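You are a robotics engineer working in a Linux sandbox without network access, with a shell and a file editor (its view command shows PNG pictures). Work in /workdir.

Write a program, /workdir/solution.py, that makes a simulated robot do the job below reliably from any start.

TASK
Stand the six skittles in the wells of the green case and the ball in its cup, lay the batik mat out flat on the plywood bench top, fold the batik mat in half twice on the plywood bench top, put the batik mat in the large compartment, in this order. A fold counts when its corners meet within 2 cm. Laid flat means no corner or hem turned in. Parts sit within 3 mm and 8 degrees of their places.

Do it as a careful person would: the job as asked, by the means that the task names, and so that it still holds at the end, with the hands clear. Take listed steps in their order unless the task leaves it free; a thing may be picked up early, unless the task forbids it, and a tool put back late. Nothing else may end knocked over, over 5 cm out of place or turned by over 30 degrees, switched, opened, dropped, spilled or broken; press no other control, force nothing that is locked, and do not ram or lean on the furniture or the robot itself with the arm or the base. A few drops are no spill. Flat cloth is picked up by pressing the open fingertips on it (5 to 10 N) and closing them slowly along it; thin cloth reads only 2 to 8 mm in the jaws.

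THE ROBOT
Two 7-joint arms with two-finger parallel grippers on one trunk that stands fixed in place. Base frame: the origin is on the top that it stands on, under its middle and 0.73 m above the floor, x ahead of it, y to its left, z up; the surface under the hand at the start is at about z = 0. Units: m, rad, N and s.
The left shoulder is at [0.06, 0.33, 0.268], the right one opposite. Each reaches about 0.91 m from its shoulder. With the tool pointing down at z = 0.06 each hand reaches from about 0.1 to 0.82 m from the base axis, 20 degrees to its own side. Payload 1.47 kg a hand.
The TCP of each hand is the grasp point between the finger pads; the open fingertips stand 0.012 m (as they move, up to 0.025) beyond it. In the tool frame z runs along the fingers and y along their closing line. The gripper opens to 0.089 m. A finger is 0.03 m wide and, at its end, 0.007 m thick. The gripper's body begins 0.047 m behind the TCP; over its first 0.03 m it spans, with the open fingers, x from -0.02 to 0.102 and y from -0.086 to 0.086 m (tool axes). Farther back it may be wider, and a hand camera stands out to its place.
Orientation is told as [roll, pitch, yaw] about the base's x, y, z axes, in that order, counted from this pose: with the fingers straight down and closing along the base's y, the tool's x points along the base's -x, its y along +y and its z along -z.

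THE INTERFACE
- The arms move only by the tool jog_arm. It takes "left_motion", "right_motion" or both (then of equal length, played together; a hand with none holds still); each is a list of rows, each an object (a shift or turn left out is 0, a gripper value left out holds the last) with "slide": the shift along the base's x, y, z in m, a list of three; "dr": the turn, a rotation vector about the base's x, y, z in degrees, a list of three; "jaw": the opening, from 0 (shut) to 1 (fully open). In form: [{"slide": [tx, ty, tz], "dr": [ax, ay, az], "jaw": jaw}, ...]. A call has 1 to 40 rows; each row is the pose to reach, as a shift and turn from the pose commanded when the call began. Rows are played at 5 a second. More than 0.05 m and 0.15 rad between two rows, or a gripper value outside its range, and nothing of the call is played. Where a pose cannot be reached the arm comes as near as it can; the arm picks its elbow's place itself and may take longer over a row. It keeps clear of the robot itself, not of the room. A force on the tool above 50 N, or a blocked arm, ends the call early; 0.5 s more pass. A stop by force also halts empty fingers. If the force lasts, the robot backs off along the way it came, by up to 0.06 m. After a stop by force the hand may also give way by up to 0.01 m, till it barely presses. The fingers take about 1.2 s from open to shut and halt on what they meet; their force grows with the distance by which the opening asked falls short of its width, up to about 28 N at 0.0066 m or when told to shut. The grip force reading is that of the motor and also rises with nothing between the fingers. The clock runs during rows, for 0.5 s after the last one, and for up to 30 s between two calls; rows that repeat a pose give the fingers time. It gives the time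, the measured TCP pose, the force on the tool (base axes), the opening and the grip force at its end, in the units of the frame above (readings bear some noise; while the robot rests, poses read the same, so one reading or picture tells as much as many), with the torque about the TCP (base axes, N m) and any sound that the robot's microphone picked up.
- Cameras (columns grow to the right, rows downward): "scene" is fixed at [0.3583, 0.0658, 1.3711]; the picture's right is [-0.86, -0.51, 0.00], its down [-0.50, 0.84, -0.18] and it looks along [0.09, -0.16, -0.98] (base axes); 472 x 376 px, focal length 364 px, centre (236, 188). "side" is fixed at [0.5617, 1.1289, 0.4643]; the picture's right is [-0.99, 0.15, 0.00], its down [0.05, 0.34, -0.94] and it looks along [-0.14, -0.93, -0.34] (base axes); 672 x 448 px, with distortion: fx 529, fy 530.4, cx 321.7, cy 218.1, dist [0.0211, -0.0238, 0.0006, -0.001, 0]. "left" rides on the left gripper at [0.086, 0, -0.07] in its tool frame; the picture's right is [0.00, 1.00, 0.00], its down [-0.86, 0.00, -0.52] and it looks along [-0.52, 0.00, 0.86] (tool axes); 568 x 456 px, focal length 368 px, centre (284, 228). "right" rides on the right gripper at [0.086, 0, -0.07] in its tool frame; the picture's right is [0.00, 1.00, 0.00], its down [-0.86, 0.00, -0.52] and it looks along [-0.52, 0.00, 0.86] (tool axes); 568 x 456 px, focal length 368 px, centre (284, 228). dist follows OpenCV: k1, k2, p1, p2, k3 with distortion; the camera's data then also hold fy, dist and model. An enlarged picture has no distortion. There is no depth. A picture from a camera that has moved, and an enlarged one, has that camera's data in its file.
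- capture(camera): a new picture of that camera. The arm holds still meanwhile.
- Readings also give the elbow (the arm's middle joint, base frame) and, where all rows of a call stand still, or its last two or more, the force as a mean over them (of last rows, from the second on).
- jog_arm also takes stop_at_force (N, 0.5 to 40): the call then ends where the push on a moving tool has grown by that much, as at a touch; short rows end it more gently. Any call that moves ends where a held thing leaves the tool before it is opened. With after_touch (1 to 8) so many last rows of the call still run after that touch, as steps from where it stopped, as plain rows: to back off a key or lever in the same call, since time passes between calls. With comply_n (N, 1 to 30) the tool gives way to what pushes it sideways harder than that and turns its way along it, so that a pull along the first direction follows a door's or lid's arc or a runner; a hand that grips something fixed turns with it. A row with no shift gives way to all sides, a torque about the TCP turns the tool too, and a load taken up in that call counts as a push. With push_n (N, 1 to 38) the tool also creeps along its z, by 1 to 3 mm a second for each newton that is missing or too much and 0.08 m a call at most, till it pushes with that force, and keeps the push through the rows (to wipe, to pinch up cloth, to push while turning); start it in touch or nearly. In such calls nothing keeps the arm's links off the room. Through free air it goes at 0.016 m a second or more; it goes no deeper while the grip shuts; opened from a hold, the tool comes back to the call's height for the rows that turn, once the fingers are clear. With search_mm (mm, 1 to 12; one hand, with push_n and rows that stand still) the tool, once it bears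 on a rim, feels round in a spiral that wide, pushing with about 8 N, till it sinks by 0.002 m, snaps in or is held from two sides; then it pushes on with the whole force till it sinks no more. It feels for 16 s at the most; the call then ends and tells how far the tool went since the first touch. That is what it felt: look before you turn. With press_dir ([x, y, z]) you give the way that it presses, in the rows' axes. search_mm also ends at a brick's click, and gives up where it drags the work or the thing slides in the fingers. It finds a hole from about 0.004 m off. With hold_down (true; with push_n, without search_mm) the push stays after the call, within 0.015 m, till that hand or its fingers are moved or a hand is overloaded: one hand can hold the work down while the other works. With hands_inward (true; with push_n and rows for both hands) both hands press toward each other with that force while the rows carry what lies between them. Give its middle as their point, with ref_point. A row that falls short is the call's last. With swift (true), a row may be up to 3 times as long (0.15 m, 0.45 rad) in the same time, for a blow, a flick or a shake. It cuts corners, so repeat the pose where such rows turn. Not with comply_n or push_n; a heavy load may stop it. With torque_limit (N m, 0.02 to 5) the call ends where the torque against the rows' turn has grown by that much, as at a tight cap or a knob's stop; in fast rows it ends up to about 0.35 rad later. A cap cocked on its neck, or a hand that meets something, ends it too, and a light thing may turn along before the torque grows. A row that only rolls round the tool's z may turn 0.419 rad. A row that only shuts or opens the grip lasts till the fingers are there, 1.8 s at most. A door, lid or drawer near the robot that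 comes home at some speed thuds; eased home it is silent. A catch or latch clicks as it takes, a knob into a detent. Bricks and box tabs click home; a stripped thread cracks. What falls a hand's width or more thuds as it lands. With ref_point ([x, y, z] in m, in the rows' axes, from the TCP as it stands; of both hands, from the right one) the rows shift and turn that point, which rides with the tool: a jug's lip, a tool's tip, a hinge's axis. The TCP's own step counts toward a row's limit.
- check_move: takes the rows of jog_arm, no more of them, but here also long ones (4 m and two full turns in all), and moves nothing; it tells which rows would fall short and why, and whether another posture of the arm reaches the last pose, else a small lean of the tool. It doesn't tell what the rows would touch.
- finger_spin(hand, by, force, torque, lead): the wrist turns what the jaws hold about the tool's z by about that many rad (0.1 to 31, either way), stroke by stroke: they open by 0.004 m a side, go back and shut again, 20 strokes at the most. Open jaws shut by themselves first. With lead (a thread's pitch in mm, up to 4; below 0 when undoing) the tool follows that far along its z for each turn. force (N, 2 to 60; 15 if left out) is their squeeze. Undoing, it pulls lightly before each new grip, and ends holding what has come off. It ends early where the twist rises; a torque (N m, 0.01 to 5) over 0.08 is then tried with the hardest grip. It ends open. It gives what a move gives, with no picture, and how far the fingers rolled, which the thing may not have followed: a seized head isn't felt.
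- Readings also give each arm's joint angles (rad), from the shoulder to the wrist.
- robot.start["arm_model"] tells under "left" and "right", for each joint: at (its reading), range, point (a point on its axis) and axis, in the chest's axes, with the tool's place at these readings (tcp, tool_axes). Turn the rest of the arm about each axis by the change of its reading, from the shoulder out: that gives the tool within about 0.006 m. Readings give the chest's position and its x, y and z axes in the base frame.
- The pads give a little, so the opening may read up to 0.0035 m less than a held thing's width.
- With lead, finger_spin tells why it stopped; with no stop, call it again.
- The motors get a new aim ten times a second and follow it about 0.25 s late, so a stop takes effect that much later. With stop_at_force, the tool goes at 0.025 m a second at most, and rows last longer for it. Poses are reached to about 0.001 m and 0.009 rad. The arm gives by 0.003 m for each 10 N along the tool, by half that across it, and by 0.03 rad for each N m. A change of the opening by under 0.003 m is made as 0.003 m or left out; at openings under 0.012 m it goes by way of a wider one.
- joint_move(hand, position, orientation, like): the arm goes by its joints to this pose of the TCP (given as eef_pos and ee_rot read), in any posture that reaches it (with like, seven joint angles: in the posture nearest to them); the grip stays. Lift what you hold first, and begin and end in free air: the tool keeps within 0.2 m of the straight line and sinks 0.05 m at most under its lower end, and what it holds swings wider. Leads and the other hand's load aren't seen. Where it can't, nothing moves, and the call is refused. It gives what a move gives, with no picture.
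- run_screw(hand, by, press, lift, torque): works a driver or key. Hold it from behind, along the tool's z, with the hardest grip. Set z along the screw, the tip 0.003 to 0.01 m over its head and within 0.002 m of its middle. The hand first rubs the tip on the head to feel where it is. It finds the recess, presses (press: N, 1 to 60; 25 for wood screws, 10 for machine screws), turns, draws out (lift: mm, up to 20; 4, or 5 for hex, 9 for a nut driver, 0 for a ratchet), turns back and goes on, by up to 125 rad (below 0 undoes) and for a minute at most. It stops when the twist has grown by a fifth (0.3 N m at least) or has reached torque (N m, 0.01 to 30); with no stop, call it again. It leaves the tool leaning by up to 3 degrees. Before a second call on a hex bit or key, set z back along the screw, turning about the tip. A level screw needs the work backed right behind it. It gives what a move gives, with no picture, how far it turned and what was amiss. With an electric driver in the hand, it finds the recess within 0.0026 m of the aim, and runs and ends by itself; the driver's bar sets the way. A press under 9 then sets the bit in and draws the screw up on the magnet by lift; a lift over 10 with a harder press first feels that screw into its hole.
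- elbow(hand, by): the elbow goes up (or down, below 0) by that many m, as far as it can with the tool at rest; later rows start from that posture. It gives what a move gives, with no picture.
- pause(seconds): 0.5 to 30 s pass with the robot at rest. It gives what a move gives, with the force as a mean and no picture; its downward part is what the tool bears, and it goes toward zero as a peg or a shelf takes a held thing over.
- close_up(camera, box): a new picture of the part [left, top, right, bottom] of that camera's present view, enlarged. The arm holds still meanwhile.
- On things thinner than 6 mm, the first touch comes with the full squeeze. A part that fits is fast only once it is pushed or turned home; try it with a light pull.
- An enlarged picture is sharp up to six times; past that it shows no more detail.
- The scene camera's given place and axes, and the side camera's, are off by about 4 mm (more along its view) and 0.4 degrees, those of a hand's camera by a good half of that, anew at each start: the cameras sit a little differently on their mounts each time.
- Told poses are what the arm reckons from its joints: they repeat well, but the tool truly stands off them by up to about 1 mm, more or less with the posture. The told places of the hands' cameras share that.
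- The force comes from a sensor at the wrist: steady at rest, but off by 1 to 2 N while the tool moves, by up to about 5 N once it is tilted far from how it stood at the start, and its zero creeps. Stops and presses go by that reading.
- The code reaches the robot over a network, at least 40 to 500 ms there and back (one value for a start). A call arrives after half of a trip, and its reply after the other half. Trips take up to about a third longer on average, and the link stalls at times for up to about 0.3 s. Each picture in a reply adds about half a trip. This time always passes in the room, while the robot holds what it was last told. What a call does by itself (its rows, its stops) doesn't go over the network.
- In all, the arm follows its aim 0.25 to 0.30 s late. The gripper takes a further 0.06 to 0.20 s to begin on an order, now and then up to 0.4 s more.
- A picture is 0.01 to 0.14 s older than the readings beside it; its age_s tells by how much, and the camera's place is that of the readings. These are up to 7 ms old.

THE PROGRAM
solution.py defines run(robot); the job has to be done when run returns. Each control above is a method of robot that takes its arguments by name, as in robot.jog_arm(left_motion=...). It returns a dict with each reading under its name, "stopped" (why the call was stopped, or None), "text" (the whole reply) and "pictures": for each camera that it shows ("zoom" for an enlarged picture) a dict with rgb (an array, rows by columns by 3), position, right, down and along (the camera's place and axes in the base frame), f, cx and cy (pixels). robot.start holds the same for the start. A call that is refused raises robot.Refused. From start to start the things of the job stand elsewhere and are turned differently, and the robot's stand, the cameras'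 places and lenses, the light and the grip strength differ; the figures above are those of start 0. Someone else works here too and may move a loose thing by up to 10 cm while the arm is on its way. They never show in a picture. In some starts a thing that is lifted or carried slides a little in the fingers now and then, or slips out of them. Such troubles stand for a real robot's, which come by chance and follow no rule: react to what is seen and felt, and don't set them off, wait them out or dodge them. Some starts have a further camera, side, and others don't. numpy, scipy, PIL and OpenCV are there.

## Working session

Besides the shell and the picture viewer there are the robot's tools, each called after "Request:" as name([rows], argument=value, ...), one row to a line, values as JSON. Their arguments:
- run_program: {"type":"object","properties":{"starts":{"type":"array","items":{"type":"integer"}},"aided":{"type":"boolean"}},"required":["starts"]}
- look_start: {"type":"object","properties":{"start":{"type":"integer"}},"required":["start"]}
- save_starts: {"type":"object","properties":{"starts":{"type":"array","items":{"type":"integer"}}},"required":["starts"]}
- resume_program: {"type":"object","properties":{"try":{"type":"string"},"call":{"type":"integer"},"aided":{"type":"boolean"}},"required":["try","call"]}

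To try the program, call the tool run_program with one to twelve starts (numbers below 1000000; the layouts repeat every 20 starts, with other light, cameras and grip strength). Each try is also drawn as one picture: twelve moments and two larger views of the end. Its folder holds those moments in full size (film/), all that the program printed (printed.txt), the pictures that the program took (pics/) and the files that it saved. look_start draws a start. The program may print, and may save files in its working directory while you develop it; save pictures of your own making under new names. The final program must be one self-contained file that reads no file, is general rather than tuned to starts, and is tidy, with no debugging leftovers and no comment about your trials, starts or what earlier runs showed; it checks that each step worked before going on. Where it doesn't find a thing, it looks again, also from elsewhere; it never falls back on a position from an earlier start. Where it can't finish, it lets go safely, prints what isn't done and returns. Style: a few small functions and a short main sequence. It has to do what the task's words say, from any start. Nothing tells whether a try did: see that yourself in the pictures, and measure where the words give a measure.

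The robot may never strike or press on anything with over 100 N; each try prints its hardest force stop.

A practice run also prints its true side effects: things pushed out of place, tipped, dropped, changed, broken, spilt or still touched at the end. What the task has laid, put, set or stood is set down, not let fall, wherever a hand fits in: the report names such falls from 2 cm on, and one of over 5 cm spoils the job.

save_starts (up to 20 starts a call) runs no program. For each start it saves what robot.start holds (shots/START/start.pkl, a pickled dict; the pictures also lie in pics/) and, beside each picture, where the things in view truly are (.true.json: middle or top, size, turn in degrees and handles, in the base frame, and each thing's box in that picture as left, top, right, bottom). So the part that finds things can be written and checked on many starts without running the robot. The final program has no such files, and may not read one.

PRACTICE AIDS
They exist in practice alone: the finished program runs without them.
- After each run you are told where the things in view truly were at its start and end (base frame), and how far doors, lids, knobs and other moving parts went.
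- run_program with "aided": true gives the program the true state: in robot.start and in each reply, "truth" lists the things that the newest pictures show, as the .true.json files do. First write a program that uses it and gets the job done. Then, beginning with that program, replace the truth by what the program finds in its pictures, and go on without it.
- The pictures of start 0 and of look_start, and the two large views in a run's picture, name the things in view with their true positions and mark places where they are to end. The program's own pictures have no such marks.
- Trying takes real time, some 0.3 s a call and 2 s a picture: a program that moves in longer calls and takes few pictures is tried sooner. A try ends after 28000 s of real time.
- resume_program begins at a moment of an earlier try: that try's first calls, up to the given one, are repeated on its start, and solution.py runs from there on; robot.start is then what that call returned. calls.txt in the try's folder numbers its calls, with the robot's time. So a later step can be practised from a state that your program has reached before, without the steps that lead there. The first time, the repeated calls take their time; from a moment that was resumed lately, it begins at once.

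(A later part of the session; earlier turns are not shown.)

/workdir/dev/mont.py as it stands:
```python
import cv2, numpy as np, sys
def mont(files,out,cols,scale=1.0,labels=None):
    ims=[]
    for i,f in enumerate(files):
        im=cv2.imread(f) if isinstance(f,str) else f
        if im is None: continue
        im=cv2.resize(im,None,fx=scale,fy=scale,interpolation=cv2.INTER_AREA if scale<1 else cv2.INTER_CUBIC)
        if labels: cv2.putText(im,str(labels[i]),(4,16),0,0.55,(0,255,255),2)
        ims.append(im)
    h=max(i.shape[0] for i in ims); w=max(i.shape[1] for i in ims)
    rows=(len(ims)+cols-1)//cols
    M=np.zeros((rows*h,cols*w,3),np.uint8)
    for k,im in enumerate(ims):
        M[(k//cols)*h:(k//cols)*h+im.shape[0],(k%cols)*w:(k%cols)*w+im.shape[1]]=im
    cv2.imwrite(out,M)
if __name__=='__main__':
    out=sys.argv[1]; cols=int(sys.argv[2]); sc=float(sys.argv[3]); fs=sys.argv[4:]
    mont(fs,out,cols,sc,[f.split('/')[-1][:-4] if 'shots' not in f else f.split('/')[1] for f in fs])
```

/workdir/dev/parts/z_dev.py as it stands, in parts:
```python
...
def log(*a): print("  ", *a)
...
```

Request:
run_program(starts=[0,1,2,3,4,5,6,7,8,9,10,11], aided=true)

```text
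start 0: the program ran to its end; ended at 209 s after 101 calls; force stops 0; side effects: none; picture: runs/009_start0/film.png
truly, at the start (base frame, m): green game case middle [0.752, 0.179, 0.012], turned 23.0 degrees; red ball middle [0.829, 0.266, 0.02], turned 23.0 degrees; wooden skittle middle [0.667, 0.149, 0.041], turned 23.0 degrees; wooden skittle middle [0.727, 0.18, 0.041], turned 23.0 degrees; wooden skittle middle [0.792, 0.201, 0.041], turned 23.0 degrees; wooden skittle middle [0.636, 0.234, 0.041], turned 23.0 degrees; wooden skittle middle [0.701, 0.255, 0.041], turned 23.0 degrees; wooden skittle middle [0.762, 0.286, 0.041], turned 23.0 degrees; batik mat middle [0.32, 0.183, 0.023], its own corners [[0.356, 0.086, 0.001], [0.202, 0.17, 0.005], [0.237, 0.152, 0.013], [0.426, 0.185, 0.001]], 24% lying open; plywood bench top top [0.546, -0.058, 0.0], turned -180.0 degrees; large compartment top [0.733, 0.224, 0.004], turned 23.0 degrees
truly, at the end (base frame, m): green game case middle [0.752, 0.179, 0.012], turned 23.0 degrees; red ball middle [0.829, 0.266, 0.02], turned 23.0 degrees; wooden skittle middle [0.667, 0.149, 0.041], turned 23.0 degrees; wooden skittle middle [0.727, 0.18, 0.041], turned 23.0 degrees; wooden skittle middle [0.792, 0.201, 0.041], turned 23.0 degrees; wooden skittle middle [0.636, 0.234, 0.041], turned 23.0 degrees; wooden skittle middle [0.701, 0.255, 0.041], turned 23.0 degrees; wooden skittle middle [0.762, 0.286, 0.041], turned 23.0 degrees; batik mat middle [0.321, -0.135, 0.015], its own corners [[0.265, 0.002, 0.001], [0.425, -0.231, 0.001], [0.373, -0.32, 0.001], [0.29, 0.038, 0.001]], 26% lying open; plywood bench top top [0.546, -0.058, 0.0], turned -180.0 degrees; large compartment top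 [0.733, 0.224, 0.004], turned 23.0 degrees; teal t-shirt middle [0.895, -0.201, 0.032], its own corners (two of the hem, then the upper outer ends) [[0.891, -0.122, 0.001], [0.899, -0.194, 0.001], [0.797, -0.25, 0.001], [0.972, -0.146, 0.001]], the middle of its top edge [0.873, -0.284, 0.005], 20% lying open
Trouble("the right hand can't reach [ 0.54 -0.28  0.27]")

start 1: the program ran to its end; ended at 113 s after 55 calls; force stops 0; side effects: game mat on the floor; picture: runs/009_start1/film.png
truly, at the start (base frame, m): green game case middle [0.67, 0.118, 0.012], turned -121.0 degrees; red ball middle [0.659, 0.002, 0.02], turned -121.0 degrees; wooden skittle middle [0.721, 0.193, 0.041], turned -121.0 degrees; wooden skittle middle [0.69, 0.132, 0.041], turned -121.0 degrees; wooden skittle middle [0.651, 0.076, 0.041], turned -121.0 degrees; wooden skittle middle [0.795, 0.142, 0.041], turned -121.0 degrees; wooden skittle middle [0.756, 0.086, 0.041], turned -121.0 degrees; wooden skittle middle [0.725, 0.025, 0.041], turned -121.0 degrees; batik mat middle [0.402, 0.193, 0.02], its own corners [[0.424, 0.097, 0.001], [0.299, 0.166, 0.007], [0.273, 0.288, 0.001], [0.489, 0.212, 0.003]], 28% lying open; plywood bench top top [0.546, -0.058, 0.0], turned -180.0 degrees; large compartment top [0.712, 0.093, 0.004], turned -121.0 degrees
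truly, at the end (base frame, m): green game case middle [0.67, 0.118, 0.012], turned -121.0 degrees; red ball middle [0.659, 0.002, 0.02], turned -121.0 degrees; wooden skittle middle [0.721, 0.193, 0.041], turned -121.0 degrees; wooden skittle middle [0.69, 0.132, 0.041], turned -121.0 degrees; wooden skittle middle [0.651, 0.076, 0.041], turned -121.0 degrees; wooden skittle middle [0.795, 0.142, 0.041], turned -121.0 degrees; wooden skittle middle [0.756, 0.086, 0.041], turned -121.0 degrees; wooden skittle middle [0.725, 0.025, 0.041], turned -121.0 degrees; batik mat middle [0.43, 0.485, -0.718], its own corners [[0.516, 0.508, -0.729], [0.412, 0.326, -0.729], [0.267, 0.42, -0.726], [0.372, 0.555, -0.729]], 36% lying open; plywood bench top top [0.546, -0.058, 0.0], turned -180.0 degrees; large compartment top [0.712, 0.093, 0.004], turned -121.0 degrees; teal t-shirt middle [0.895, -0.201, 0.032], its own corners (two of the hem, then the upper outer ends) [[0.891, -0.122, 0.001], [0.899, -0.194, 0.001], [0.797, -0.25, 0.001], [0.972, -0.146, 0.001]], the middle of its top edge [0.873, -0.285, 0.005], 20% lying open
Trouble("the right hand can't reach [ 0.62 -0.23  0.27]")

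start 2: the program ran to its end; ended at 107 s after 50 calls; force stops 0; side effects: game mat is still touched; picture: runs/009_start2/film.png
truly, at the start (base frame, m): green game case middle [0.739, 0.164, 0.012], turned 15.0 degrees; red ball middle [0.828, 0.239, 0.02], turned 15.0 degrees; wooden skittle middle [0.651, 0.146, 0.041], turned 15.0 degrees; wooden skittle middle [0.715, 0.168, 0.041], turned 15.0 degrees; wooden skittle middle [0.782, 0.181, 0.041], turned 15.0 degrees; wooden skittle middle [0.633, 0.235, 0.041], turned 15.0 degrees; wooden skittle middle [0.7, 0.247, 0.041], turned 15.0 degrees; wooden skittle middle [0.764, 0.269, 0.041], turned 15.0 degrees; batik mat middle [0.324, 0.147, 0.021], its own corners [[0.401, 0.094, 0.001], [0.233, 0.108, 0.004], [0.307, 0.098, 0.045], [0.437, 0.228, 0.001]], 24% lying open; plywood bench top top [0.546, -0.058, 0.0], turned -180.0 degrees; large compartment top [0.727, 0.211, 0.004], turned 15.0 degrees
truly, at the end (base frame, m): green game case middle [0.739, 0.164, 0.012], turned 15.0 degrees; red ball middle [0.828, 0.239, 0.02], turned 15.0 degrees; wooden skittle middle [0.651, 0.146, 0.041], turned 15.0 degrees; wooden skittle middle [0.715, 0.168, 0.041], turned 15.0 degrees; wooden skittle middle [0.782, 0.181, 0.041], turned 15.0 degrees; wooden skittle middle [0.633, 0.235, 0.041], turned 15.0 degrees; wooden skittle middle [0.7, 0.247, 0.041], turned 15.0 degrees; wooden skittle middle [0.764, 0.269, 0.041], turned 15.0 degrees; batik mat middle [0.363, -0.102, 0.009], its own corners [[0.184, 0.09, 0.013], [0.504, -0.122, 0.001], [0.445, -0.345, 0.044], [0.439, 0.032, 0.001]], 51% lying open; plywood bench top top [0.546, -0.058, 0.0], turned -180.0 degrees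; large compartment top [0.727, 0.211, 0.004], turned 15.0 degrees; toy stove body middle [0.526, 0.002, -0.266], turned -180.0 degrees; steel jig middle [0.526, 0.002, -0.292], turned -180.0 degrees; toy kettle middle [0.315, -0.038, -0.283], turned -165.0 degrees; kettle lid middle [0.316, 0.047, -0.29], turned -180.0 degrees; yellow order tray middle [0.181, -0.078, -0.182], turned -180.0 degrees
Trouble("the right arm can't follow its path")

start 3: the program ran to its end; ended at 208 s after 102 calls; force stops 0; side effects: game mat is still touched; picture: runs/009_start3/film.png
truly, at the start (base frame, m): green game case middle [0.736, 0.163, 0.012], turned 98.0 degrees; red ball middle [0.673, 0.261, 0.02], turned 98.0 degrees; wooden skittle middle [0.743, 0.073, 0.041], turned 98.0 degrees; wooden skittle middle [0.729, 0.14, 0.041], turned 98.0 degrees; wooden skittle middle [0.725, 0.208, 0.041], turned 98.0 degrees; wooden skittle middle [0.653, 0.067, 0.041], turned 98.0 degrees; wooden skittle middle [0.649, 0.135, 0.041], turned 98.0 degrees; wooden skittle middle [0.635, 0.201, 0.041], turned 98.0 degrees; batik mat middle [0.325, 0.119, 0.024], its own corners [[0.391, 0.056, 0.001], [0.235, 0.086, 0.001], [0.296, 0.063, 0.032], [0.433, 0.178, 0.001]], 22% lying open; plywood bench top top [0.546, -0.058, 0.0], turned -180.0 degrees; large compartment top [0.688, 0.157, 0.004], turned 98.0 degrees
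truly, at the end (base frame, m): green game case middle [0.736, 0.163, 0.012], turned 98.0 degrees; red ball middle [0.673, 0.261, 0.02], turned 98.0 degrees; wooden skittle middle [0.743, 0.073, 0.041], turned 98.0 degrees; wooden skittle middle [0.729, 0.14, 0.041], turned 98.0 degrees; wooden skittle middle [0.725, 0.208, 0.041], turned 98.0 degrees; wooden skittle middle [0.653, 0.067, 0.041], turned 98.0 degrees; wooden skittle middle [0.649, 0.135, 0.041], turned 98.0 degrees; wooden skittle middle [0.635, 0.201, 0.041], turned 98.0 degrees; batik mat middle [0.327, -0.148, 0.011], its own corners [[0.359, 0.044, 0.016], [0.357, -0.292, 0.016], [0.403, -0.189, 0.001], [0.346, -0.001, 0.001]], 36% lying open; plywood bench top top [0.546, -0.058, 0.0], turned -180.0 degrees; large compartment top [0.688, 0.157, 0.004], turned 98.0 degrees; yellow knob middle [0.251, 0.05, -0.293], turned -180.0 degrees; kettle lid middle [0.316, 0.047, -0.29], turned -180.0 degrees; blue knob middle [0.191, 0.05, -0.293], turned -180.0 degrees; kettle tray middle [0.226, 0.002, -0.298], turned -180.0 degrees; green knob middle [0.131, 0.05, -0.293], turned -180.0 degrees
Trouble('no edge of the mat could be found')

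start 4: the program ran to its end; ended at 269 s after 116 calls; force stops 0; side effects: game mat is still touched; picture: runs/009_start4/film.png
truly, at the start (base frame, m): green game case middle [0.697, 0.163, 0.012], turned 106.0 degrees; red ball middle [0.619, 0.25, 0.02], turned 106.0 degrees; wooden skittle middle [0.717, 0.075, 0.041], turned 106.0 degrees; wooden skittle middle [0.694, 0.139, 0.041], turned 106.0 degrees; wooden skittle middle [0.679, 0.206, 0.041], turned 106.0 degrees; wooden skittle middle [0.63, 0.055, 0.041], turned 106.0 degrees; wooden skittle middle [0.615, 0.122, 0.041], turned 106.0 degrees; wooden skittle middle [0.591, 0.186, 0.041], turned 106.0 degrees; batik mat middle [0.346, 0.2, 0.026], its own corners [[0.374, 0.107, 0.001], [0.243, 0.173, 0.016], [0.29, 0.169, 0.051], [0.44, 0.221, 0.001]], 21% lying open; plywood bench top top [0.546, -0.058, 0.0], turned -180.0 degrees; large compartment top [0.65, 0.15, 0.004], turned 106.0 degrees; teal t-shirt middle [0.895, -0.201, 0.032], its own corners (two of the hem, then the upper outer ends) [[0.891, -0.122, 0.001], [0.899, -0.194, 0.001], [0.797, -0.25, 0.001], [0.972, -0.146, 0.001]], the middle of its top edge [0.873, -0.284, 0.005], 20% lying open
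truly, at the end (base frame, m): green game case middle [0.697, 0.163, 0.012], turned 106.0 degrees; red ball middle [0.619, 0.25, 0.02], turned 106.0 degrees; wooden skittle middle [0.717, 0.075, 0.041], turned 106.0 degrees; wooden skittle middle [0.694, 0.139, 0.041], turned 106.0 degrees; wooden skittle middle [0.679, 0.206, 0.041], turned 106.0 degrees; wooden skittle middle [0.63, 0.055, 0.041], turned 106.0 degrees; wooden skittle middle [0.615, 0.122, 0.041], turned 106.0 degrees; wooden skittle middle [0.591, 0.186, 0.041], turned 106.0 degrees; batik mat middle [0.326, 0.031, 0.066], its own corners [[0.426, -0.176, 0.003], [0.254, 0.135, 0.003], [0.301, 0.142, 0.27], [0.369, 0.007, 0.001]], 26% lying open; plywood bench top top [0.546, -0.058, 0.0], turned -180.0 degrees; large compartment top [0.65, 0.15, 0.004], turned 106.0 degrees
Trouble('no edge of the mat could be found')

start 5: the program ran to its end; ended at 190 s after 89 calls; force stops 0; side effects: none; picture: runs/009_start5/film.png
truly, at the start (base frame, m): green game case middle [0.713, 0.185, 0.012], turned -62.0 degrees; red ball middle [0.806, 0.115, 0.02], turned -62.0 degrees; wooden skittle middle [0.675, 0.267, 0.041], turned -62.0 degrees; wooden skittle middle [0.712, 0.209, 0.041], turned -62.0 degrees; wooden skittle middle [0.739, 0.147, 0.041], turned -62.0 degrees; wooden skittle middle [0.757, 0.304, 0.041], turned -62.0 degrees; wooden skittle middle [0.785, 0.242, 0.041], turned -62.0 degrees; wooden skittle middle [0.821, 0.184, 0.041], turned -62.0 degrees; batik mat middle [0.378, 0.125, 0.019], its own corners [[0.401, 0.021, 0.001], [0.266, 0.122, 0.002], [0.347, 0.109, 0.033], [0.472, 0.089, 0.001]], 27% lying open; plywood bench top top [0.546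, -0.058, 0.0], turned -180.0 degrees; large compartment top [0.756, 0.208, 0.004], turned -62.0 degrees
truly, at the end (base frame, m): green game case middle [0.713, 0.185, 0.012], turned -62.0 degrees; red ball middle [0.806, 0.115, 0.02], turned -62.0 degrees; wooden skittle middle [0.675, 0.267, 0.041], turned -62.0 degrees; wooden skittle middle [0.712, 0.209, 0.041], turned -62.0 degrees; wooden skittle middle [0.739, 0.147, 0.041], turned -62.0 degrees; wooden skittle middle [0.757, 0.304, 0.041], turned -62.0 degrees; wooden skittle middle [0.785, 0.242, 0.041], turned -62.0 degrees; wooden skittle middle [0.821, 0.184, 0.041], turned -62.0 degrees; batik mat middle [0.347, 0.058, 0.012], its own corners [[0.47, -0.101, 0.001], [0.368, 0.14, 0.001], [0.319, 0.155, 0.021], [0.361, -0.06, 0.005]], 26% lying open; plywood bench top top [0.546, -0.058, 0.0], turned -180.0 degrees; large compartment top [0.756, 0.208, 0.004], turned -62.0 degrees; teal t-shirt middle [0.895, -0.201, 0.032], its own corners (two of the hem, then the upper outer ends) [[0.891, -0.122, 0.001], [0.899, -0.194, 0.001], [0.797, -0.25, 0.001], [0.972, -0.146, 0.001]], the middle of its top edge [0.873, -0.285, 0.005], 20% lying open
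Trouble("the right hand can't reach [ 0.54 -0.28  0.27]")

start 6: the program ran to its end; ended at 271 s after 124 calls; force stops 0; side effects: game mat is still touched; picture: runs/009_start6/film.png
truly, at the start (base frame, m): green game case middle [0.662, 0.142, 0.012], turned 123.0 degrees; red ball middle [0.563, 0.203, 0.02], turned 123.0 degrees; wooden skittle middle [0.707, 0.064, 0.041], turned 123.0 degrees; wooden skittle middle [0.666, 0.118, 0.041], turned 123.0 degrees; wooden skittle middle [0.633, 0.178, 0.041], turned 123.0 degrees; wooden skittle middle [0.628, 0.019, 0.041], turned 123.0 degrees; wooden skittle middle [0.596, 0.079, 0.041], turned 123.0 degrees; wooden skittle middle [0.555, 0.134, 0.041], turned 123.0 degrees; batik mat middle [0.382, 0.223, 0.024], its own corners [[0.395, 0.164, 0.001], [0.288, 0.248, 0.009], [0.334, 0.202, 0.045], [0.497, 0.197, 0.003]], 24% lying open; plywood bench top top [0.546, -0.058, 0.0], turned -180.0 degrees; large compartment top [0.621, 0.116, 0.004], turned 123.0 degrees
truly, at the end (base frame, m): green game case middle [0.662, 0.142, 0.012], turned 123.0 degrees; red ball middle [0.563, 0.203, 0.02], turned 123.0 degrees; wooden skittle middle [0.707, 0.064, 0.041], turned 123.0 degrees; wooden skittle middle [0.666, 0.118, 0.041], turned 123.0 degrees; wooden skittle middle [0.633, 0.178, 0.041], turned 123.0 degrees; wooden skittle middle [0.628, 0.019, 0.041], turned 123.0 degrees; wooden skittle middle [0.596, 0.079, 0.041], turned 123.0 degrees; wooden skittle middle [0.555, 0.134, 0.041], turned 123.0 degrees; batik mat middle [0.479, -0.107, 0.134], its own corners [[0.519, -0.124, 0.118], [0.315, -0.087, 0.008], [0.582, -0.012, 0.017], [0.551, -0.128, 0.32]],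 19% lying open; plywood bench top top [0.546, -0.058, 0.0], turned -180.0 degrees; large compartment top [0.621, 0.116, 0.004], turned 123.0 degrees
Trouble('a move ended early (stopped in row 9 (right hand): the arm was blocked (forearm on something outside); the commanded pose is now the measured one)')

start 7: the program ran to its end; ended at 175 s after 81 calls; force stops 0; side effects: game mat is still touched; picture: runs/009_start7/film.png
truly, at the start (base frame, m): green game case middle [0.729, 0.181, 0.012], turned 165.0 degrees; red ball middle [0.615, 0.159, 0.02], turned 165.0 degrees; wooden skittle middle [0.815, 0.154, 0.041], turned 165.0 degrees; wooden skittle middle [0.748, 0.166, 0.041], turned 165.0 degrees; wooden skittle middle [0.683, 0.188, 0.041], turned 165.0 degrees; wooden skittle middle [0.788, 0.068, 0.041], turned 165.0 degrees; wooden skittle middle [0.723, 0.09, 0.041], turned 165.0 degrees; wooden skittle middle [0.656, 0.102, 0.041], turned 165.0 degrees; batik mat middle [0.335, 0.125, 0.023], its own corners [[0.357, 0.07, 0.001], [0.234, 0.123, 0.002], [0.301, 0.097, 0.042], [0.459, 0.107, 0.003]], 22% lying open; plywood bench top top [0.546, -0.058, 0.0], turned -180.0 degrees; large compartment top [0.717, 0.134, 0.004], turned 165.0 degrees
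truly, at the end (base frame, m): green game case middle [0.729, 0.181, 0.012], turned 165.0 degrees; red ball middle [0.615, 0.159, 0.02], turned 165.0 degrees; wooden skittle middle [0.815, 0.154, 0.041], turned 165.0 degrees; wooden skittle middle [0.748, 0.166, 0.041], turned 165.0 degrees; wooden skittle middle [0.683, 0.188, 0.041], turned 165.0 degrees; wooden skittle middle [0.788, 0.068, 0.041], turned 165.0 degrees; wooden skittle middle [0.723, 0.09, 0.041], turned 165.0 degrees; wooden skittle middle [0.656, 0.102, 0.041], turned 165.0 degrees; batik mat middle [0.363, -0.12, 0.03], its own corners [[0.373, 0.019, 0.003], [0.442, -0.307, 0.067], [0.493, -0.164, 0.001], [0.22, 0.073, 0.084]], 39% lying open; plywood bench top top [0.546, -0.058, 0.0], turned -180.0 degrees; large compartment top [0.717, 0.134, 0.004], turned 165.0 degrees; yellow order tray middle [0.181, -0.078, -0.182], turned 180.0 degrees; yellow knob middle [0.251, 0.05, -0.293], turned 180.0 degrees; blue knob middle [0.191, 0.05, -0.293], turned 180.0 degrees; green knob middle [0.131, 0.05, -0.293], turned 180.0 degrees; kettle lid middle [0.316, 0.047, -0.29], turned -180.0 degrees
Trouble('a move ended early (stopped in row 12 (right hand): the arm was blocked (forearm on something outside); the commanded pose is now the measured one)')

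start 8: the program ran to its end; ended at 154 s after 67 calls; force stops 0; side effects: game mat is still touched; picture: runs/009_start8/film.png
truly, at the start (base frame, m): green game case middle [0.733, 0.167, 0.012], turned 45.0 degrees; red ball middle [0.772, 0.277, 0.02], turned 45.0 degrees; wooden skittle middle [0.665, 0.108, 0.041], turned 45.0 degrees; wooden skittle middle [0.71, 0.159, 0.041], turned 45.0 degrees; wooden skittle middle [0.762, 0.203, 0.041], turned 45.0 degrees; wooden skittle middle [0.606, 0.175, 0.041], turned 45.0 degrees; wooden skittle middle [0.658, 0.219, 0.041], turned 45.0 degrees; wooden skittle middle [0.702, 0.271, 0.041], turned 45.0 degrees; batik mat middle [0.406, 0.116, 0.022], its own corners [[0.473, 0.056, 0.001], [0.313, 0.05, 0.022], [0.36, 0.042, 0.047], [0.457, 0.191, 0.001]], 21% lying open; plywood bench top top [0.546, -0.058, 0.0], turned -180.0 degrees; large compartment top [0.699, 0.202, 0.004], turned 45.0 degrees
truly, at the end (base frame, m): green game case middle [0.733, 0.167, 0.012], turned 45.0 degrees; red ball middle [0.772, 0.277, 0.02], turned 45.0 degrees; wooden skittle middle [0.665, 0.108, 0.041], turned 45.0 degrees; wooden skittle middle [0.71, 0.159, 0.041], turned 45.0 degrees; wooden skittle middle [0.762, 0.203, 0.041], turned 45.0 degrees; wooden skittle middle [0.606, 0.175, 0.041], turned 45.0 degrees; wooden skittle middle [0.658, 0.219, 0.041], turned 45.0 degrees; wooden skittle middle [0.702, 0.271, 0.041], turned 45.0 degrees; batik mat middle [0.442, -0.061, 0.202], its own corners [[0.545, -0.288, 0.272], [0.39, 0.006, 0.06], [0.287, 0.142, 0.272], [0.484, -0.125, 0.075]], 13% lying open; plywood bench top top [0.546, -0.058, 0.0], turned -180.0 degrees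; large compartment top [0.699, 0.202, 0.004], turned 45.0 degrees; teal t-shirt middle [0.895, -0.201, 0.032], its own corners (two of the hem, then the upper outer ends) [[0.891, -0.122, 0.001], [0.899, -0.194, 0.001], [0.797, -0.25, 0.001], [0.972, -0.146, 0.001]], the middle of its top edge [0.873, -0.284, 0.005], 20% lying open
Trouble('joint_move was refused: it found no way there; nothing moved')

start 9: the program ran to its end; ended at 140 s after 69 calls; force stops 0; side effects: none; picture: runs/009_start9/film.png
truly, at the start (base frame, m): green game case middle [0.706, 0.209, 0.012], turned -177.0 degrees; red ball middle [0.605, 0.153, 0.02], turned -177.0 degrees; wooden skittle middle [0.797, 0.209, 0.041], turned -177.0 degrees; wooden skittle middle [0.729, 0.2, 0.041], turned -177.0 degrees; wooden skittle middle [0.661, 0.201, 0.041], turned -177.0 degrees; wooden skittle middle [0.797, 0.119, 0.041], turned -177.0 degrees; wooden skittle middle [0.729, 0.12, 0.041], turned -177.0 degrees; wooden skittle middle [0.661, 0.111, 0.041], turned -177.0 degrees; batik mat middle [0.361, 0.127, 0.021], its own corners [[0.419, 0.076, 0.002], [0.281, 0.091, 0.003], [0.323, 0.128, 0.052], [0.474, 0.17, 0.001]], 22% lying open; plywood bench top top [0.546, -0.058, 0.0], turned -180.0 degrees; large compartment top [0.709, 0.161, 0.004], turned -177.0 degrees
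truly, at the end (base frame, m): green game case middle [0.706, 0.209, 0.012], turned -177.0 degrees; red ball middle [0.605, 0.153, 0.02], turned -177.0 degrees; wooden skittle middle [0.797, 0.209, 0.041], turned -177.0 degrees; wooden skittle middle [0.729, 0.2, 0.041], turned -177.0 degrees; wooden skittle middle [0.661, 0.201, 0.041], turned -177.0 degrees; wooden skittle middle [0.797, 0.119, 0.041], turned -177.0 degrees; wooden skittle middle [0.729, 0.12, 0.041], turned -177.0 degrees; wooden skittle middle [0.661, 0.111, 0.041], turned -177.0 degrees; batik mat middle [0.428, -0.046, 0.007], its own corners [[0.478, 0.182, 0.002], [0.628, -0.163, 0.013], [0.366, -0.143, 0.002], [0.281, 0.068, 0.001]], 69% lying open; plywood bench top top [0.546, -0.058, 0.0], turned -180.0 degrees; large compartment top [0.709, 0.161, 0.004], turned -177.0 degrees; teal t-shirt middle [0.895, -0.201, 0.032], its own corners (two of the hem, then the upper outer ends) [[0.891, -0.122, 0.001], [0.899, -0.194, 0.001], [0.797, -0.25, 0.001], [0.972, -0.146, 0.001]], the middle of its top edge [0.873, -0.284, 0.005], 20% lying open
Trouble("the right hand can't reach [ 0.61 -0.15  0.16]")

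start 10: the program ran to its end; ended at 234 s after 113 calls; force stops 0; side effects: game mat is still touched; picture: runs/009_start10/film.png
truly, at the start (base frame, m): green game case middle [0.667, 0.127, 0.012], turned 172.0 degrees; red ball middle [0.556, 0.092, 0.02], turned 172.0 degrees; wooden skittle middle [0.755, 0.11, 0.041], turned 172.0 degrees; wooden skittle middle [0.687, 0.114, 0.041], turned 172.0 degrees; wooden skittle middle [0.621, 0.129, 0.041], turned 172.0 degrees; wooden skittle middle [0.738, 0.022, 0.041], turned 172.0 degrees; wooden skittle middle [0.672, 0.036, 0.041], turned 172.0 degrees; wooden skittle middle [0.604, 0.04, 0.041], turned 172.0 degrees; batik mat middle [0.438, 0.165, 0.021], its own corners [[0.494, 0.091, 0.001], [0.332, 0.145, 0.001], [0.384, 0.111, 0.019], [0.538, 0.197, 0.001]], 22% lying open; plywood bench top top [0.546, -0.058, 0.0], turned -180.0 degrees; large compartment top [0.66, 0.079, 0.004], turned 172.0 degrees
truly, at the end (base frame, m): green game case middle [0.667, 0.127, 0.012], turned 172.0 degrees; red ball middle [0.556, 0.092, 0.02], turned 172.0 degrees; wooden skittle middle [0.755, 0.11, 0.041], turned 172.0 degrees; wooden skittle middle [0.687, 0.114, 0.041], turned 172.0 degrees; wooden skittle middle [0.621, 0.129, 0.041], turned 172.0 degrees; wooden skittle middle [0.738, 0.022, 0.041], turned 172.0 degrees; wooden skittle middle [0.672, 0.036, 0.041], turned 172.0 degrees; wooden skittle middle [0.604, 0.04, 0.041], turned 172.0 degrees; batik mat middle [0.326, -0.153, 0.021], its own corners [[0.343, -0.135, 0.001], [0.332, -0.258, 0.001], [0.339, -0.279, 0.03], [0.283, 0.02, 0.013]], 21% lying open; plywood bench top top [0.546, -0.058, 0.0], turned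 -180.0 degrees; large compartment top [0.66, 0.079, 0.004], turned 172.0 degrees; toy kettle middle [0.315, -0.038, -0.283], turned -165.0 degrees; yellow knob middle [0.251, 0.05, -0.293], turned -180.0 degrees; kettle lid middle [0.316, 0.047, -0.29], turned -180.0 degrees; pan support middle [0.218, -0.038, -0.286], turned -180.0 degrees; kettle tray middle [0.226, 0.002, -0.298], turned -180.0 degrees
Trouble('no edge of the mat could be found')

start 11: the program ran to its end; ended at 391 s after 176 calls; force stops 0; side effects: none; picture: runs/009_start11/film.png
truly, at the start (base frame, m): green game case middle [0.716, 0.14, 0.012], turned 112.0 degrees; red ball middle [0.631, 0.219, 0.02], turned 112.0 degrees; wooden skittle middle [0.745, 0.055, 0.041], turned 112.0 degrees; wooden skittle middle [0.715, 0.116, 0.041], turned 112.0 degrees; wooden skittle middle [0.694, 0.181, 0.041], turned 112.0 degrees; wooden skittle middle [0.659, 0.026, 0.041], turned 112.0 degrees; wooden skittle middle [0.639, 0.091, 0.041], turned 112.0 degrees; wooden skittle middle [0.609, 0.152, 0.041], turned 112.0 degrees; batik mat middle [0.422, 0.143, 0.022], its own corners [[0.476, 0.079, 0.001], [0.336, 0.08, 0.002], [0.38, 0.086, 0.047], [0.533, 0.174, 0.022]], 20% lying open; plywood bench top top [0.546, -0.058, 0.0], turned -180.0 degrees; large compartment top [0.671, 0.122, 0.004], turned 112.0 degrees
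truly, at the end (base frame, m): green game case middle [0.716, 0.14, 0.012], turned 112.0 degrees; red ball middle [0.631, 0.219, 0.02], turned 112.0 degrees; wooden skittle middle [0.745, 0.055, 0.041], turned 112.0 degrees; wooden skittle middle [0.715, 0.116, 0.041], turned 112.0 degrees; wooden skittle middle [0.694, 0.181, 0.041], turned 112.0 degrees; wooden skittle middle [0.659, 0.026, 0.041], turned 112.0 degrees; wooden skittle middle [0.639, 0.091, 0.041], turned 112.0 degrees; wooden skittle middle [0.609, 0.152, 0.041], turned 112.0 degrees; batik mat middle [0.495, -0.072, 0.01], its own corners [[0.64, -0.151, 0.025], [0.45, 0.173, 0.009], [0.412, -0.088, 0.004], [0.477, -0.255, 0.012]], 35% lying open; plywood bench top top [0.546, -0.058, 0.0], turned -180.0 degrees; large compartment top [0.671, 0.122, 0.004], turned 112.0 degrees
not flat
```

```bash
cd /workdir; for r in runs/009_*; do echo $r $(ls -l --time-style=full-iso $r/solution.py $r/printed.txt | awk '{print substr($7,1,8)}'); done
```

```text
runs/009_start0 19:22:05 19:13:27
runs/009_start1 19:21:31 19:13:26
runs/009_start10 19:28:08 19:13:56
runs/009_start11 19:35:07 19:13:59
runs/009_start2 19:20:55 19:13:29
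runs/009_start3 19:26:25 19:13:59
runs/009_start4 19:30:05 19:14:00
runs/009_start5 19:24:58 19:13:29
runs/009_start6 19:28:29 19:13:29
runs/009_start7 19:24:00 19:14:00
runs/009_start8 19:23:56 19:13:56
runs/009_start9 19:21:47 19:13:29
```

```bash
cd /workdir; cat > dev/lg.sh <<'E'
#!/bin/bash
# lg.sh run : condensed log
grep -v "^   site" $1/log.txt | grep -E "^   |stopped|leant|Trouble|flat" | sed -e 's/ {}//; s/\[\[/[/; s/\]\]/]/; s/0\.\([0-9]\)/.\1/g; s/, /,/g; s/np.float64//g' | cut -c1-${W:-230}
E
chmod +x dev/lg.sh; dev/lg.sh runs/009_start0; python3 dev/mont.py dev/m1.png 5 0.7 $(ls runs/009_start0/pics/*.png | grep -v /000_ | grep -v scene)
```

```text
    area .0285 whole True [([.419,.185],-179,.97,True),([.356,.285],-90,.43,True),([.354,.085],96,.41,False)]
   MAT  [.356,.086,.001],[.202,.17,.005],[.237,.152,.013],[.426,.185,.001] open .24 top .079
   take left [.419 .185] -> [.427 .19 ] -178 .7 True
    area .0267 whole True [([.436,-.032],157,1.0,True)]
   MAT  [.372,.188,.026],[.35,-.026,.001],[.44,-.028,.001],[.356,.268,.112] open .25 top .136
   tail [ .436 -.032] 1.0 True .28132500038076763
   take right [ .436 -.032] -> [ .439 -.027] 157 1.0 True
    area .0288 whole True [([.42,-.232],171,.33,True)]
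   MAT  [.259,.0,.001],[.425,-.231,.001],[.372,-.31,.102],[.288,.041,.003] open .25 top .118
   tail [.283 .035] .0 False .33592214871901516
   take left [.283 .035] -> [.283 .052] -79 .0 False
#35 t77.2 jog_a L [.287 .03  .024] r[  0   0 101] F[-.5,.4,1.0] o38.9 c.20 stopped in row 3 (left hand): the held thing left the tool; the commanded pose is now the measured one
    area .0289 whole False [([.422,-.235],160,.76,False)]
   MAT  [.262,.001,.001],[.425,-.231,.001],[.374,-.32,.001],[.289,.038,.001] open .26 top .047
    area .0291 whole True [([.422,-.234],162,.73,False)]
   MAT  [.262,.001,.001],[.425,-.231,.001],[.374,-.32,.001],[.289,.038,.001] open .26 top .047
   tail [ .372 -.323] .0 False .5613953460654453
   take right [ .372 -.323] -> [ .374 -.318] 96 .0 False
#49 t103.5 jog_a R [ .375 -.296  .023] r[ 0  0 96] F[-.2,-.2,-.2] o54.7 c.03 stopped in row 1 (right hand): the held thing left the tool; the commanded pose is now the measured one
   span .48122015751628694
   MAT  [.262,.001,.001],[.425,-.231,.001],[.374,-.32,.001],[.289,.038,.001] open .26 top .047
    area .0293 whole True [([.422,-.234],162,.71,False)]
   MAT  [.262,.001,.001],[.425,-.231,.001],[.374,-.32,.001],[.289,.038,.001] open .26 top .047
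   span .4796307016862036
   MAT  [.262,.001,.001],[.425,-.231,.001],[.374,-.32,.001],[.289,.038,.001] open .26 top .047
    area .0289 whole True [([.421,-.234],162,.63,False)]
   MAT  [.262,.001,.001],[.425,-.231,.001],[.374,-.32,.001],[.289,.038,.001] open .26 top .047
   tail [.279 .033] .0 False .3352836709414882
   take left [.279 .033] -> [.281 .049] -75 .0 False
#73 t154.8 jog_a L [.287 .026 .024] r[  0   0 105] F[-.4,1.1,1.1] o43.7 c.20 stopped in row 2 (left hand): the held thing left the tool; the commanded pose is now the measured one
    area .0289 whole False [([.422,-.235],161,.75,False)]
   MAT  [.265,.002,.001],[.425,-.231,.001],[.373,-.32,.001],[.29,.038,.001] open .26 top .047
    area .0291 whole True [([.422,-.234],162,.65,False)]
   MAT  [.265,.002,.001],[.425,-.231,.001],[.373,-.32,.001],[.29,.038,.001] open .26 top .047
   tail [ .373 -.323] .0 False .5618650894760517
   take right [ .373 -.323] -> [ .374 -.319] 95 .0 False
#87 t18.9 jog_a R [ .374 -.297  .024] r[ 0  0 95] F[.0,-.4,-.1] o46.3 c.04 stopped in row 2 (right hand): the held thing left the tool; the commanded pose is now the measured one
   span .48001867671997933
   MAT  [.265,.002,.001],[.425,-.231,.001],[.373,-.32,.001],[.29,.038,.001] open .26 top .047
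    area .0292 whole True [([.422,-.234],162,.71,False)]
   MAT  [.265,.002,.001],[.425,-.231,.001],[.373,-.32,.001],[.29,.038,.001] open .26 top .047
   span .4790218366630064
   MAT  [.265,.002,.001],[.425,-.231,.001],[.373,-.32,.001],[.29,.038,.001] open .26 top .047
    try: note = work(robot)
                ~~~~^^^^^^^
    mat.spread(view)
    ~~~~~~~~~~^^^^^^
    span,way = self.find_edge(view)
                ~~~~~~~~~~~~~~^^^^^^
    tail,length = self.tail(self.trail(holder),holder)
                             ~~~~~~~~~~^^^^^^^^
    self.carry(pose((self.rig.place(hand)[:2] + lane.origin) / 2,.45,.4),pose(lane(0,-s * .2),.51,.8),
    ~~~~~~~~~~^^^^^^^^^^^^^^^^^^^^^^^^^^^^^^^^^^^^^^^^^^^^^^^^^^^^^^^^^^^^^^^^^^^^^^^^^^^^^^^^^^^^^^^^^^^^^^^^^^^
               pose(lane(0,s * .05),.27),{hand: (at(lane(0,s * .24),.12),tool(bearing(-s * lane.left) + self.held[hand]))})
               ^^^^^^^^^^^^^^^^^^^^^^^^^^^^^^^^^^^^^^^^^^^^^^^^^^^^^^^^^^^^^^^^^^^^^^^^^^^^^^^^^^^^^^^^^^^^^^^^^^^^^^^^^^^^^^^^^^^^^^
    self.rig.go(*waypoints,**options)
    ~~~~~~~~~~~^^^^^^^^^^^^^^^^^^^^^^^
    if not self.move(*waypoints,**options):
           ~~~~~~~~~^^^^^^^^^^^^^^^^^^^^^^^
    self.swing(hand,self.pose(hand),path)
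    ~~~~~~~~~~^^^^^^^^^^^^^^^^^^^^^^^^^^^^^
    raise Trouble(f"the {hand} hand can't reach {np.round(pose[0],2)}")
<run_path>.Trouble: the right hand can't reach [ .54 -.28  .27]
```

View /workdir/dev/m1.png

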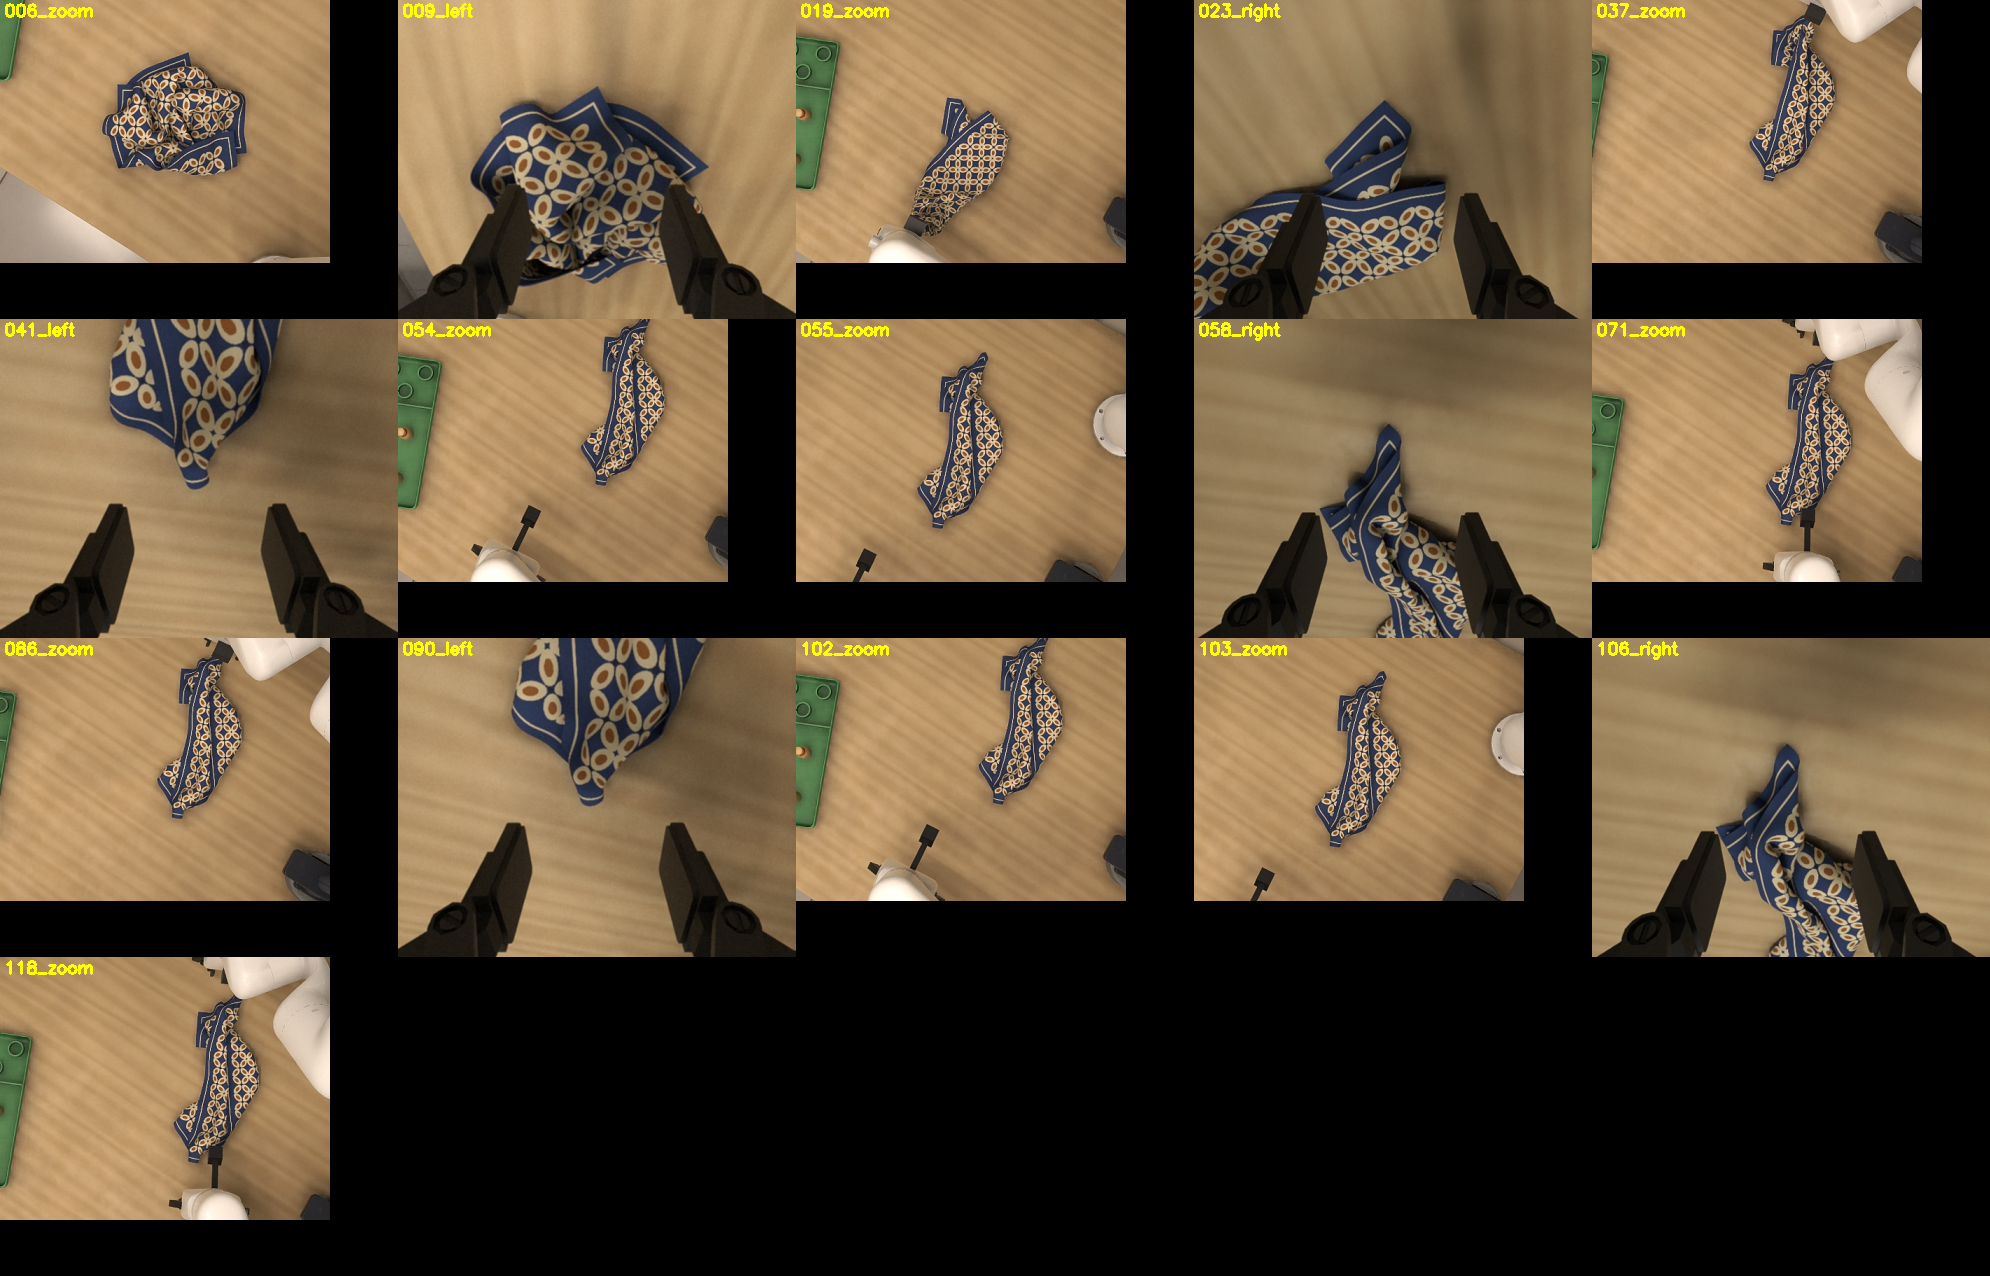

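```bash
cd /workdir; sed -i 's/grep -E "^   |/grep -E "^   [ a-zM][a-zA]|/' dev/lg.sh; dev/lg.sh runs/009_start11 | grep -v "^    area"; python3 dev/mont.py dev/m1.png 7 0.55 $(ls runs/009_start11/pics/*.png | grep -v /000_ | grep -v scene)
```

```text
   MAT  [.476,.079,.001],[.336,.08,.002],[.38,.086,.047],[.533,.174,.022] open .2 top .075
   take left [.32  .135] -> [.303 .137] -2 .0 False
   MAT  [.429,-.122,.001],[.324,.125,.005],[.333,.212,.079],[.397,.002,.001] open .27 top .129
   tail [ .435 -.122] 1.0 True .369406586410025
   take right [ .435 -.122] -> [ .428 -.119] 97 1.0 True
   MAT  [.365,-.314,.087],[.364,-.05,.001],[.283,.098,.005],[.385,-.107,.001] open .28 top .11
   tail [.286 .091] .0 False .38971560143263473
   take left [.286 .091] -> [.282 .101] -105 .0 False
#34 t75.7 jog_a L [.277 .079 .024] r[ 0  0 75] F[-.3,.2,-.3] o38.3 c.21 stopped in row 3 (left hand): the held thing left the tool; the commanded pose is now the measured one
   span .4792393243464063
   MAT  [.53,-.293,.237],[.455,-.151,.001],[.277,-.021,.008],[.496,-.196,.023] open .23 top .255
   MAT  [.392,-.348,.027],[.56,-.161,.001],[.319,-.102,.006],[.608,-.264,.001] open .34 top .053
   MAT  [.392,-.348,.027],[.56,-.161,.001],[.319,-.102,.006],[.608,-.264,.001] open .34 top .054
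   take right [ .614 -.265] -> [ .607 -.263] 154 1.0 True
   span .4804648686428593
   MAT  [.517,-.287,.025],[.563,-.173,.001],[.375,-.084,.001],[.523,-.28,.268] open .23 top .271
   MAT  [.353,-.151,.001],[.399,.088,.001],[.329,.048,.003],[.372,-.305,.113] open .32 top .118
   tail [.383 .086] .0 False .374995266636794
   take left [.383 .086] -> [.377 .093] -100 .0 False
#71 t16.4 jog_a L [.311 .152 .27 ] r[ 0  0 70] F[1.0,-3.0,-.5] o2.7 c.27 R [ .509 -.272  .27 ] r[  0   0 160] F[-1.3,3.3,-.1] o2.7 c.07 stopped in row 2 (left hand): the force on the tool changed by as much as was asked; the comma
   span .46823160935588276
   MAT  [.435,-.124,.067],[.317,.17,.244],[.35,-.029,.099],[.524,-.277,.259] open .18 top .277
   MAT  [.505,-.122,.005],[.189,.106,.033],[.4,-.006,.001],[.393,-.332,.051] open .44 top .064
   take right [ .511 -.127] -> [ .496 -.119] -174 1.0 True
#87 t189.0 jog_a L [.335 .1   .27 ] r[ 0  0 70] F[.4,-2.0,-.3] o2.7 c.25 R [ .485 -.219  .27 ] r[  0   0 160] F[-.8,2.4,.0] o2.4 c.11 stopped in row 1 (left hand): the force on the tool changed by as much as was asked; the command
   span .35300269120787164
   MAT  [.51,-.227,.274],[.342,.117,.244],[.352,.114,.032],[.466,-.239,.018] open .12 top .276
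   MAT laid [.639,-.162,.039],[.477,.173,.008],[.292,.101,.002],[.394,-.276,.002] open .7 top .042
   MAT  [.646,-.154,.023],[.486,.172,.001],[.294,.102,.002],[.394,-.276,.002] open .74 top .038
   take right [ .402 -.277] -> [ .395 -.274] 77 1.0 True
   MAT  [.427,-.077,.006],[.294,.098,.001],[.392,.038,.016],[.373,-.3,.114] open .43 top .117
   tail [.3   .092] 1.0 True .3873416782221983
   take left [.3   .092] -> [.294 .099] -93 1.0 True
   span .4786040221310306
   MAT  [.445,-.105,.062],[.315,.173,.258],[.382,.012,.043],[.521,-.28,.261] open .18 top .267
   MAT  [.494,-.097,.008],[.188,.108,.047],[.445,.043,.001],[.393,-.333,.052] open .52 top .057
   take left [.451 .039] -> [.446 .041] -148 1.0 True
#129 t292.3 jog_a L [.332 .107 .27 ] r[ 0  0 70] F[.2,-.8,-.5] o2.4 c.24 R [ .488 -.226  .269] r[  0   0 160] F[-.4,1.5,-.6] o2.7 c.12 stopped in row 1 (left hand): the force on the tool changed by as much as was asked; the comman
   span .36787020808975546
   MAT  [.401,.0,.161],[.294,.091,.01],[.339,.124,.259],[.5,-.23,.256] open .16 top .267
   MAT laid [.433,.01,.001],[.247,.088,.001],[.474,.18,.023],[.628,-.165,.021] open .42 top .03
   MAT  [.433,.01,.001],[.247,.088,.001],[.474,.18,.015],[.61,-.182,.006] open .44 top .029
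   take left [.256 .084] -> [.247 .092] -42 1.0 True
   MAT  [.318,-.078,.001],[.359,.249,.117],[.312,.054,.001],[.547,-.109,.004] open .41 top .124
   tail [ .544 -.134] .0 False .41604646375134574
   take right [ .544 -.134] -> [ .534 -.128] 120 .47 True
#154 t347.7 jog_a L [.316 .147 .272] r[ 0  0 70] F[.8,-3.0,-.1] o2.4 c.30 R [ .505 -.264  .27 ] r[  0   0 160] F[-1.5,3.5,-.6] o4.3 c.09 stopped in row 2 (left hand): the force on the tool changed by as much as was asked; the comm
   span .45202881545317436
   MAT  [.442,-.171,.096],[.319,.156,.268],[.371,-.004,.049],[.513,-.265,.248] open .13 top .275
   MAT  [.469,-.176,.008],[.197,.089,.055],[.449,.04,.001],[.388,-.317,.039] open .47 top .064
   take right [ .476 -.181] -> [ .463 -.176] -169 1.0 True
#169 t375.9 jog_a L [.334 .102 .27 ] r[ 0  0 70] F[.5,-2.2,-.2] o2.4 c.28 R [ .486 -.222  .268] r[  0   0 160] F[-1.2,2.9,-.4] o2.4 c.12 stopped in row 1 (left hand): the force on the tool changed by as much as was asked; the comm
   span .3582382447478214
   MAT  [.506,-.229,.269],[.337,.111,.267],[.422,-.083,.093],[.461,-.257,.08] open .18 top .274
   MAT laid [.635,-.162,.036],[.473,.168,.031],[.412,-.088,.004],[.477,-.255,.012] open .35 top .038
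   MAT  [.64,-.151,.025],[.45,.173,.009],[.412,-.088,.004],[.477,-.255,.012] open .35 top .037
```

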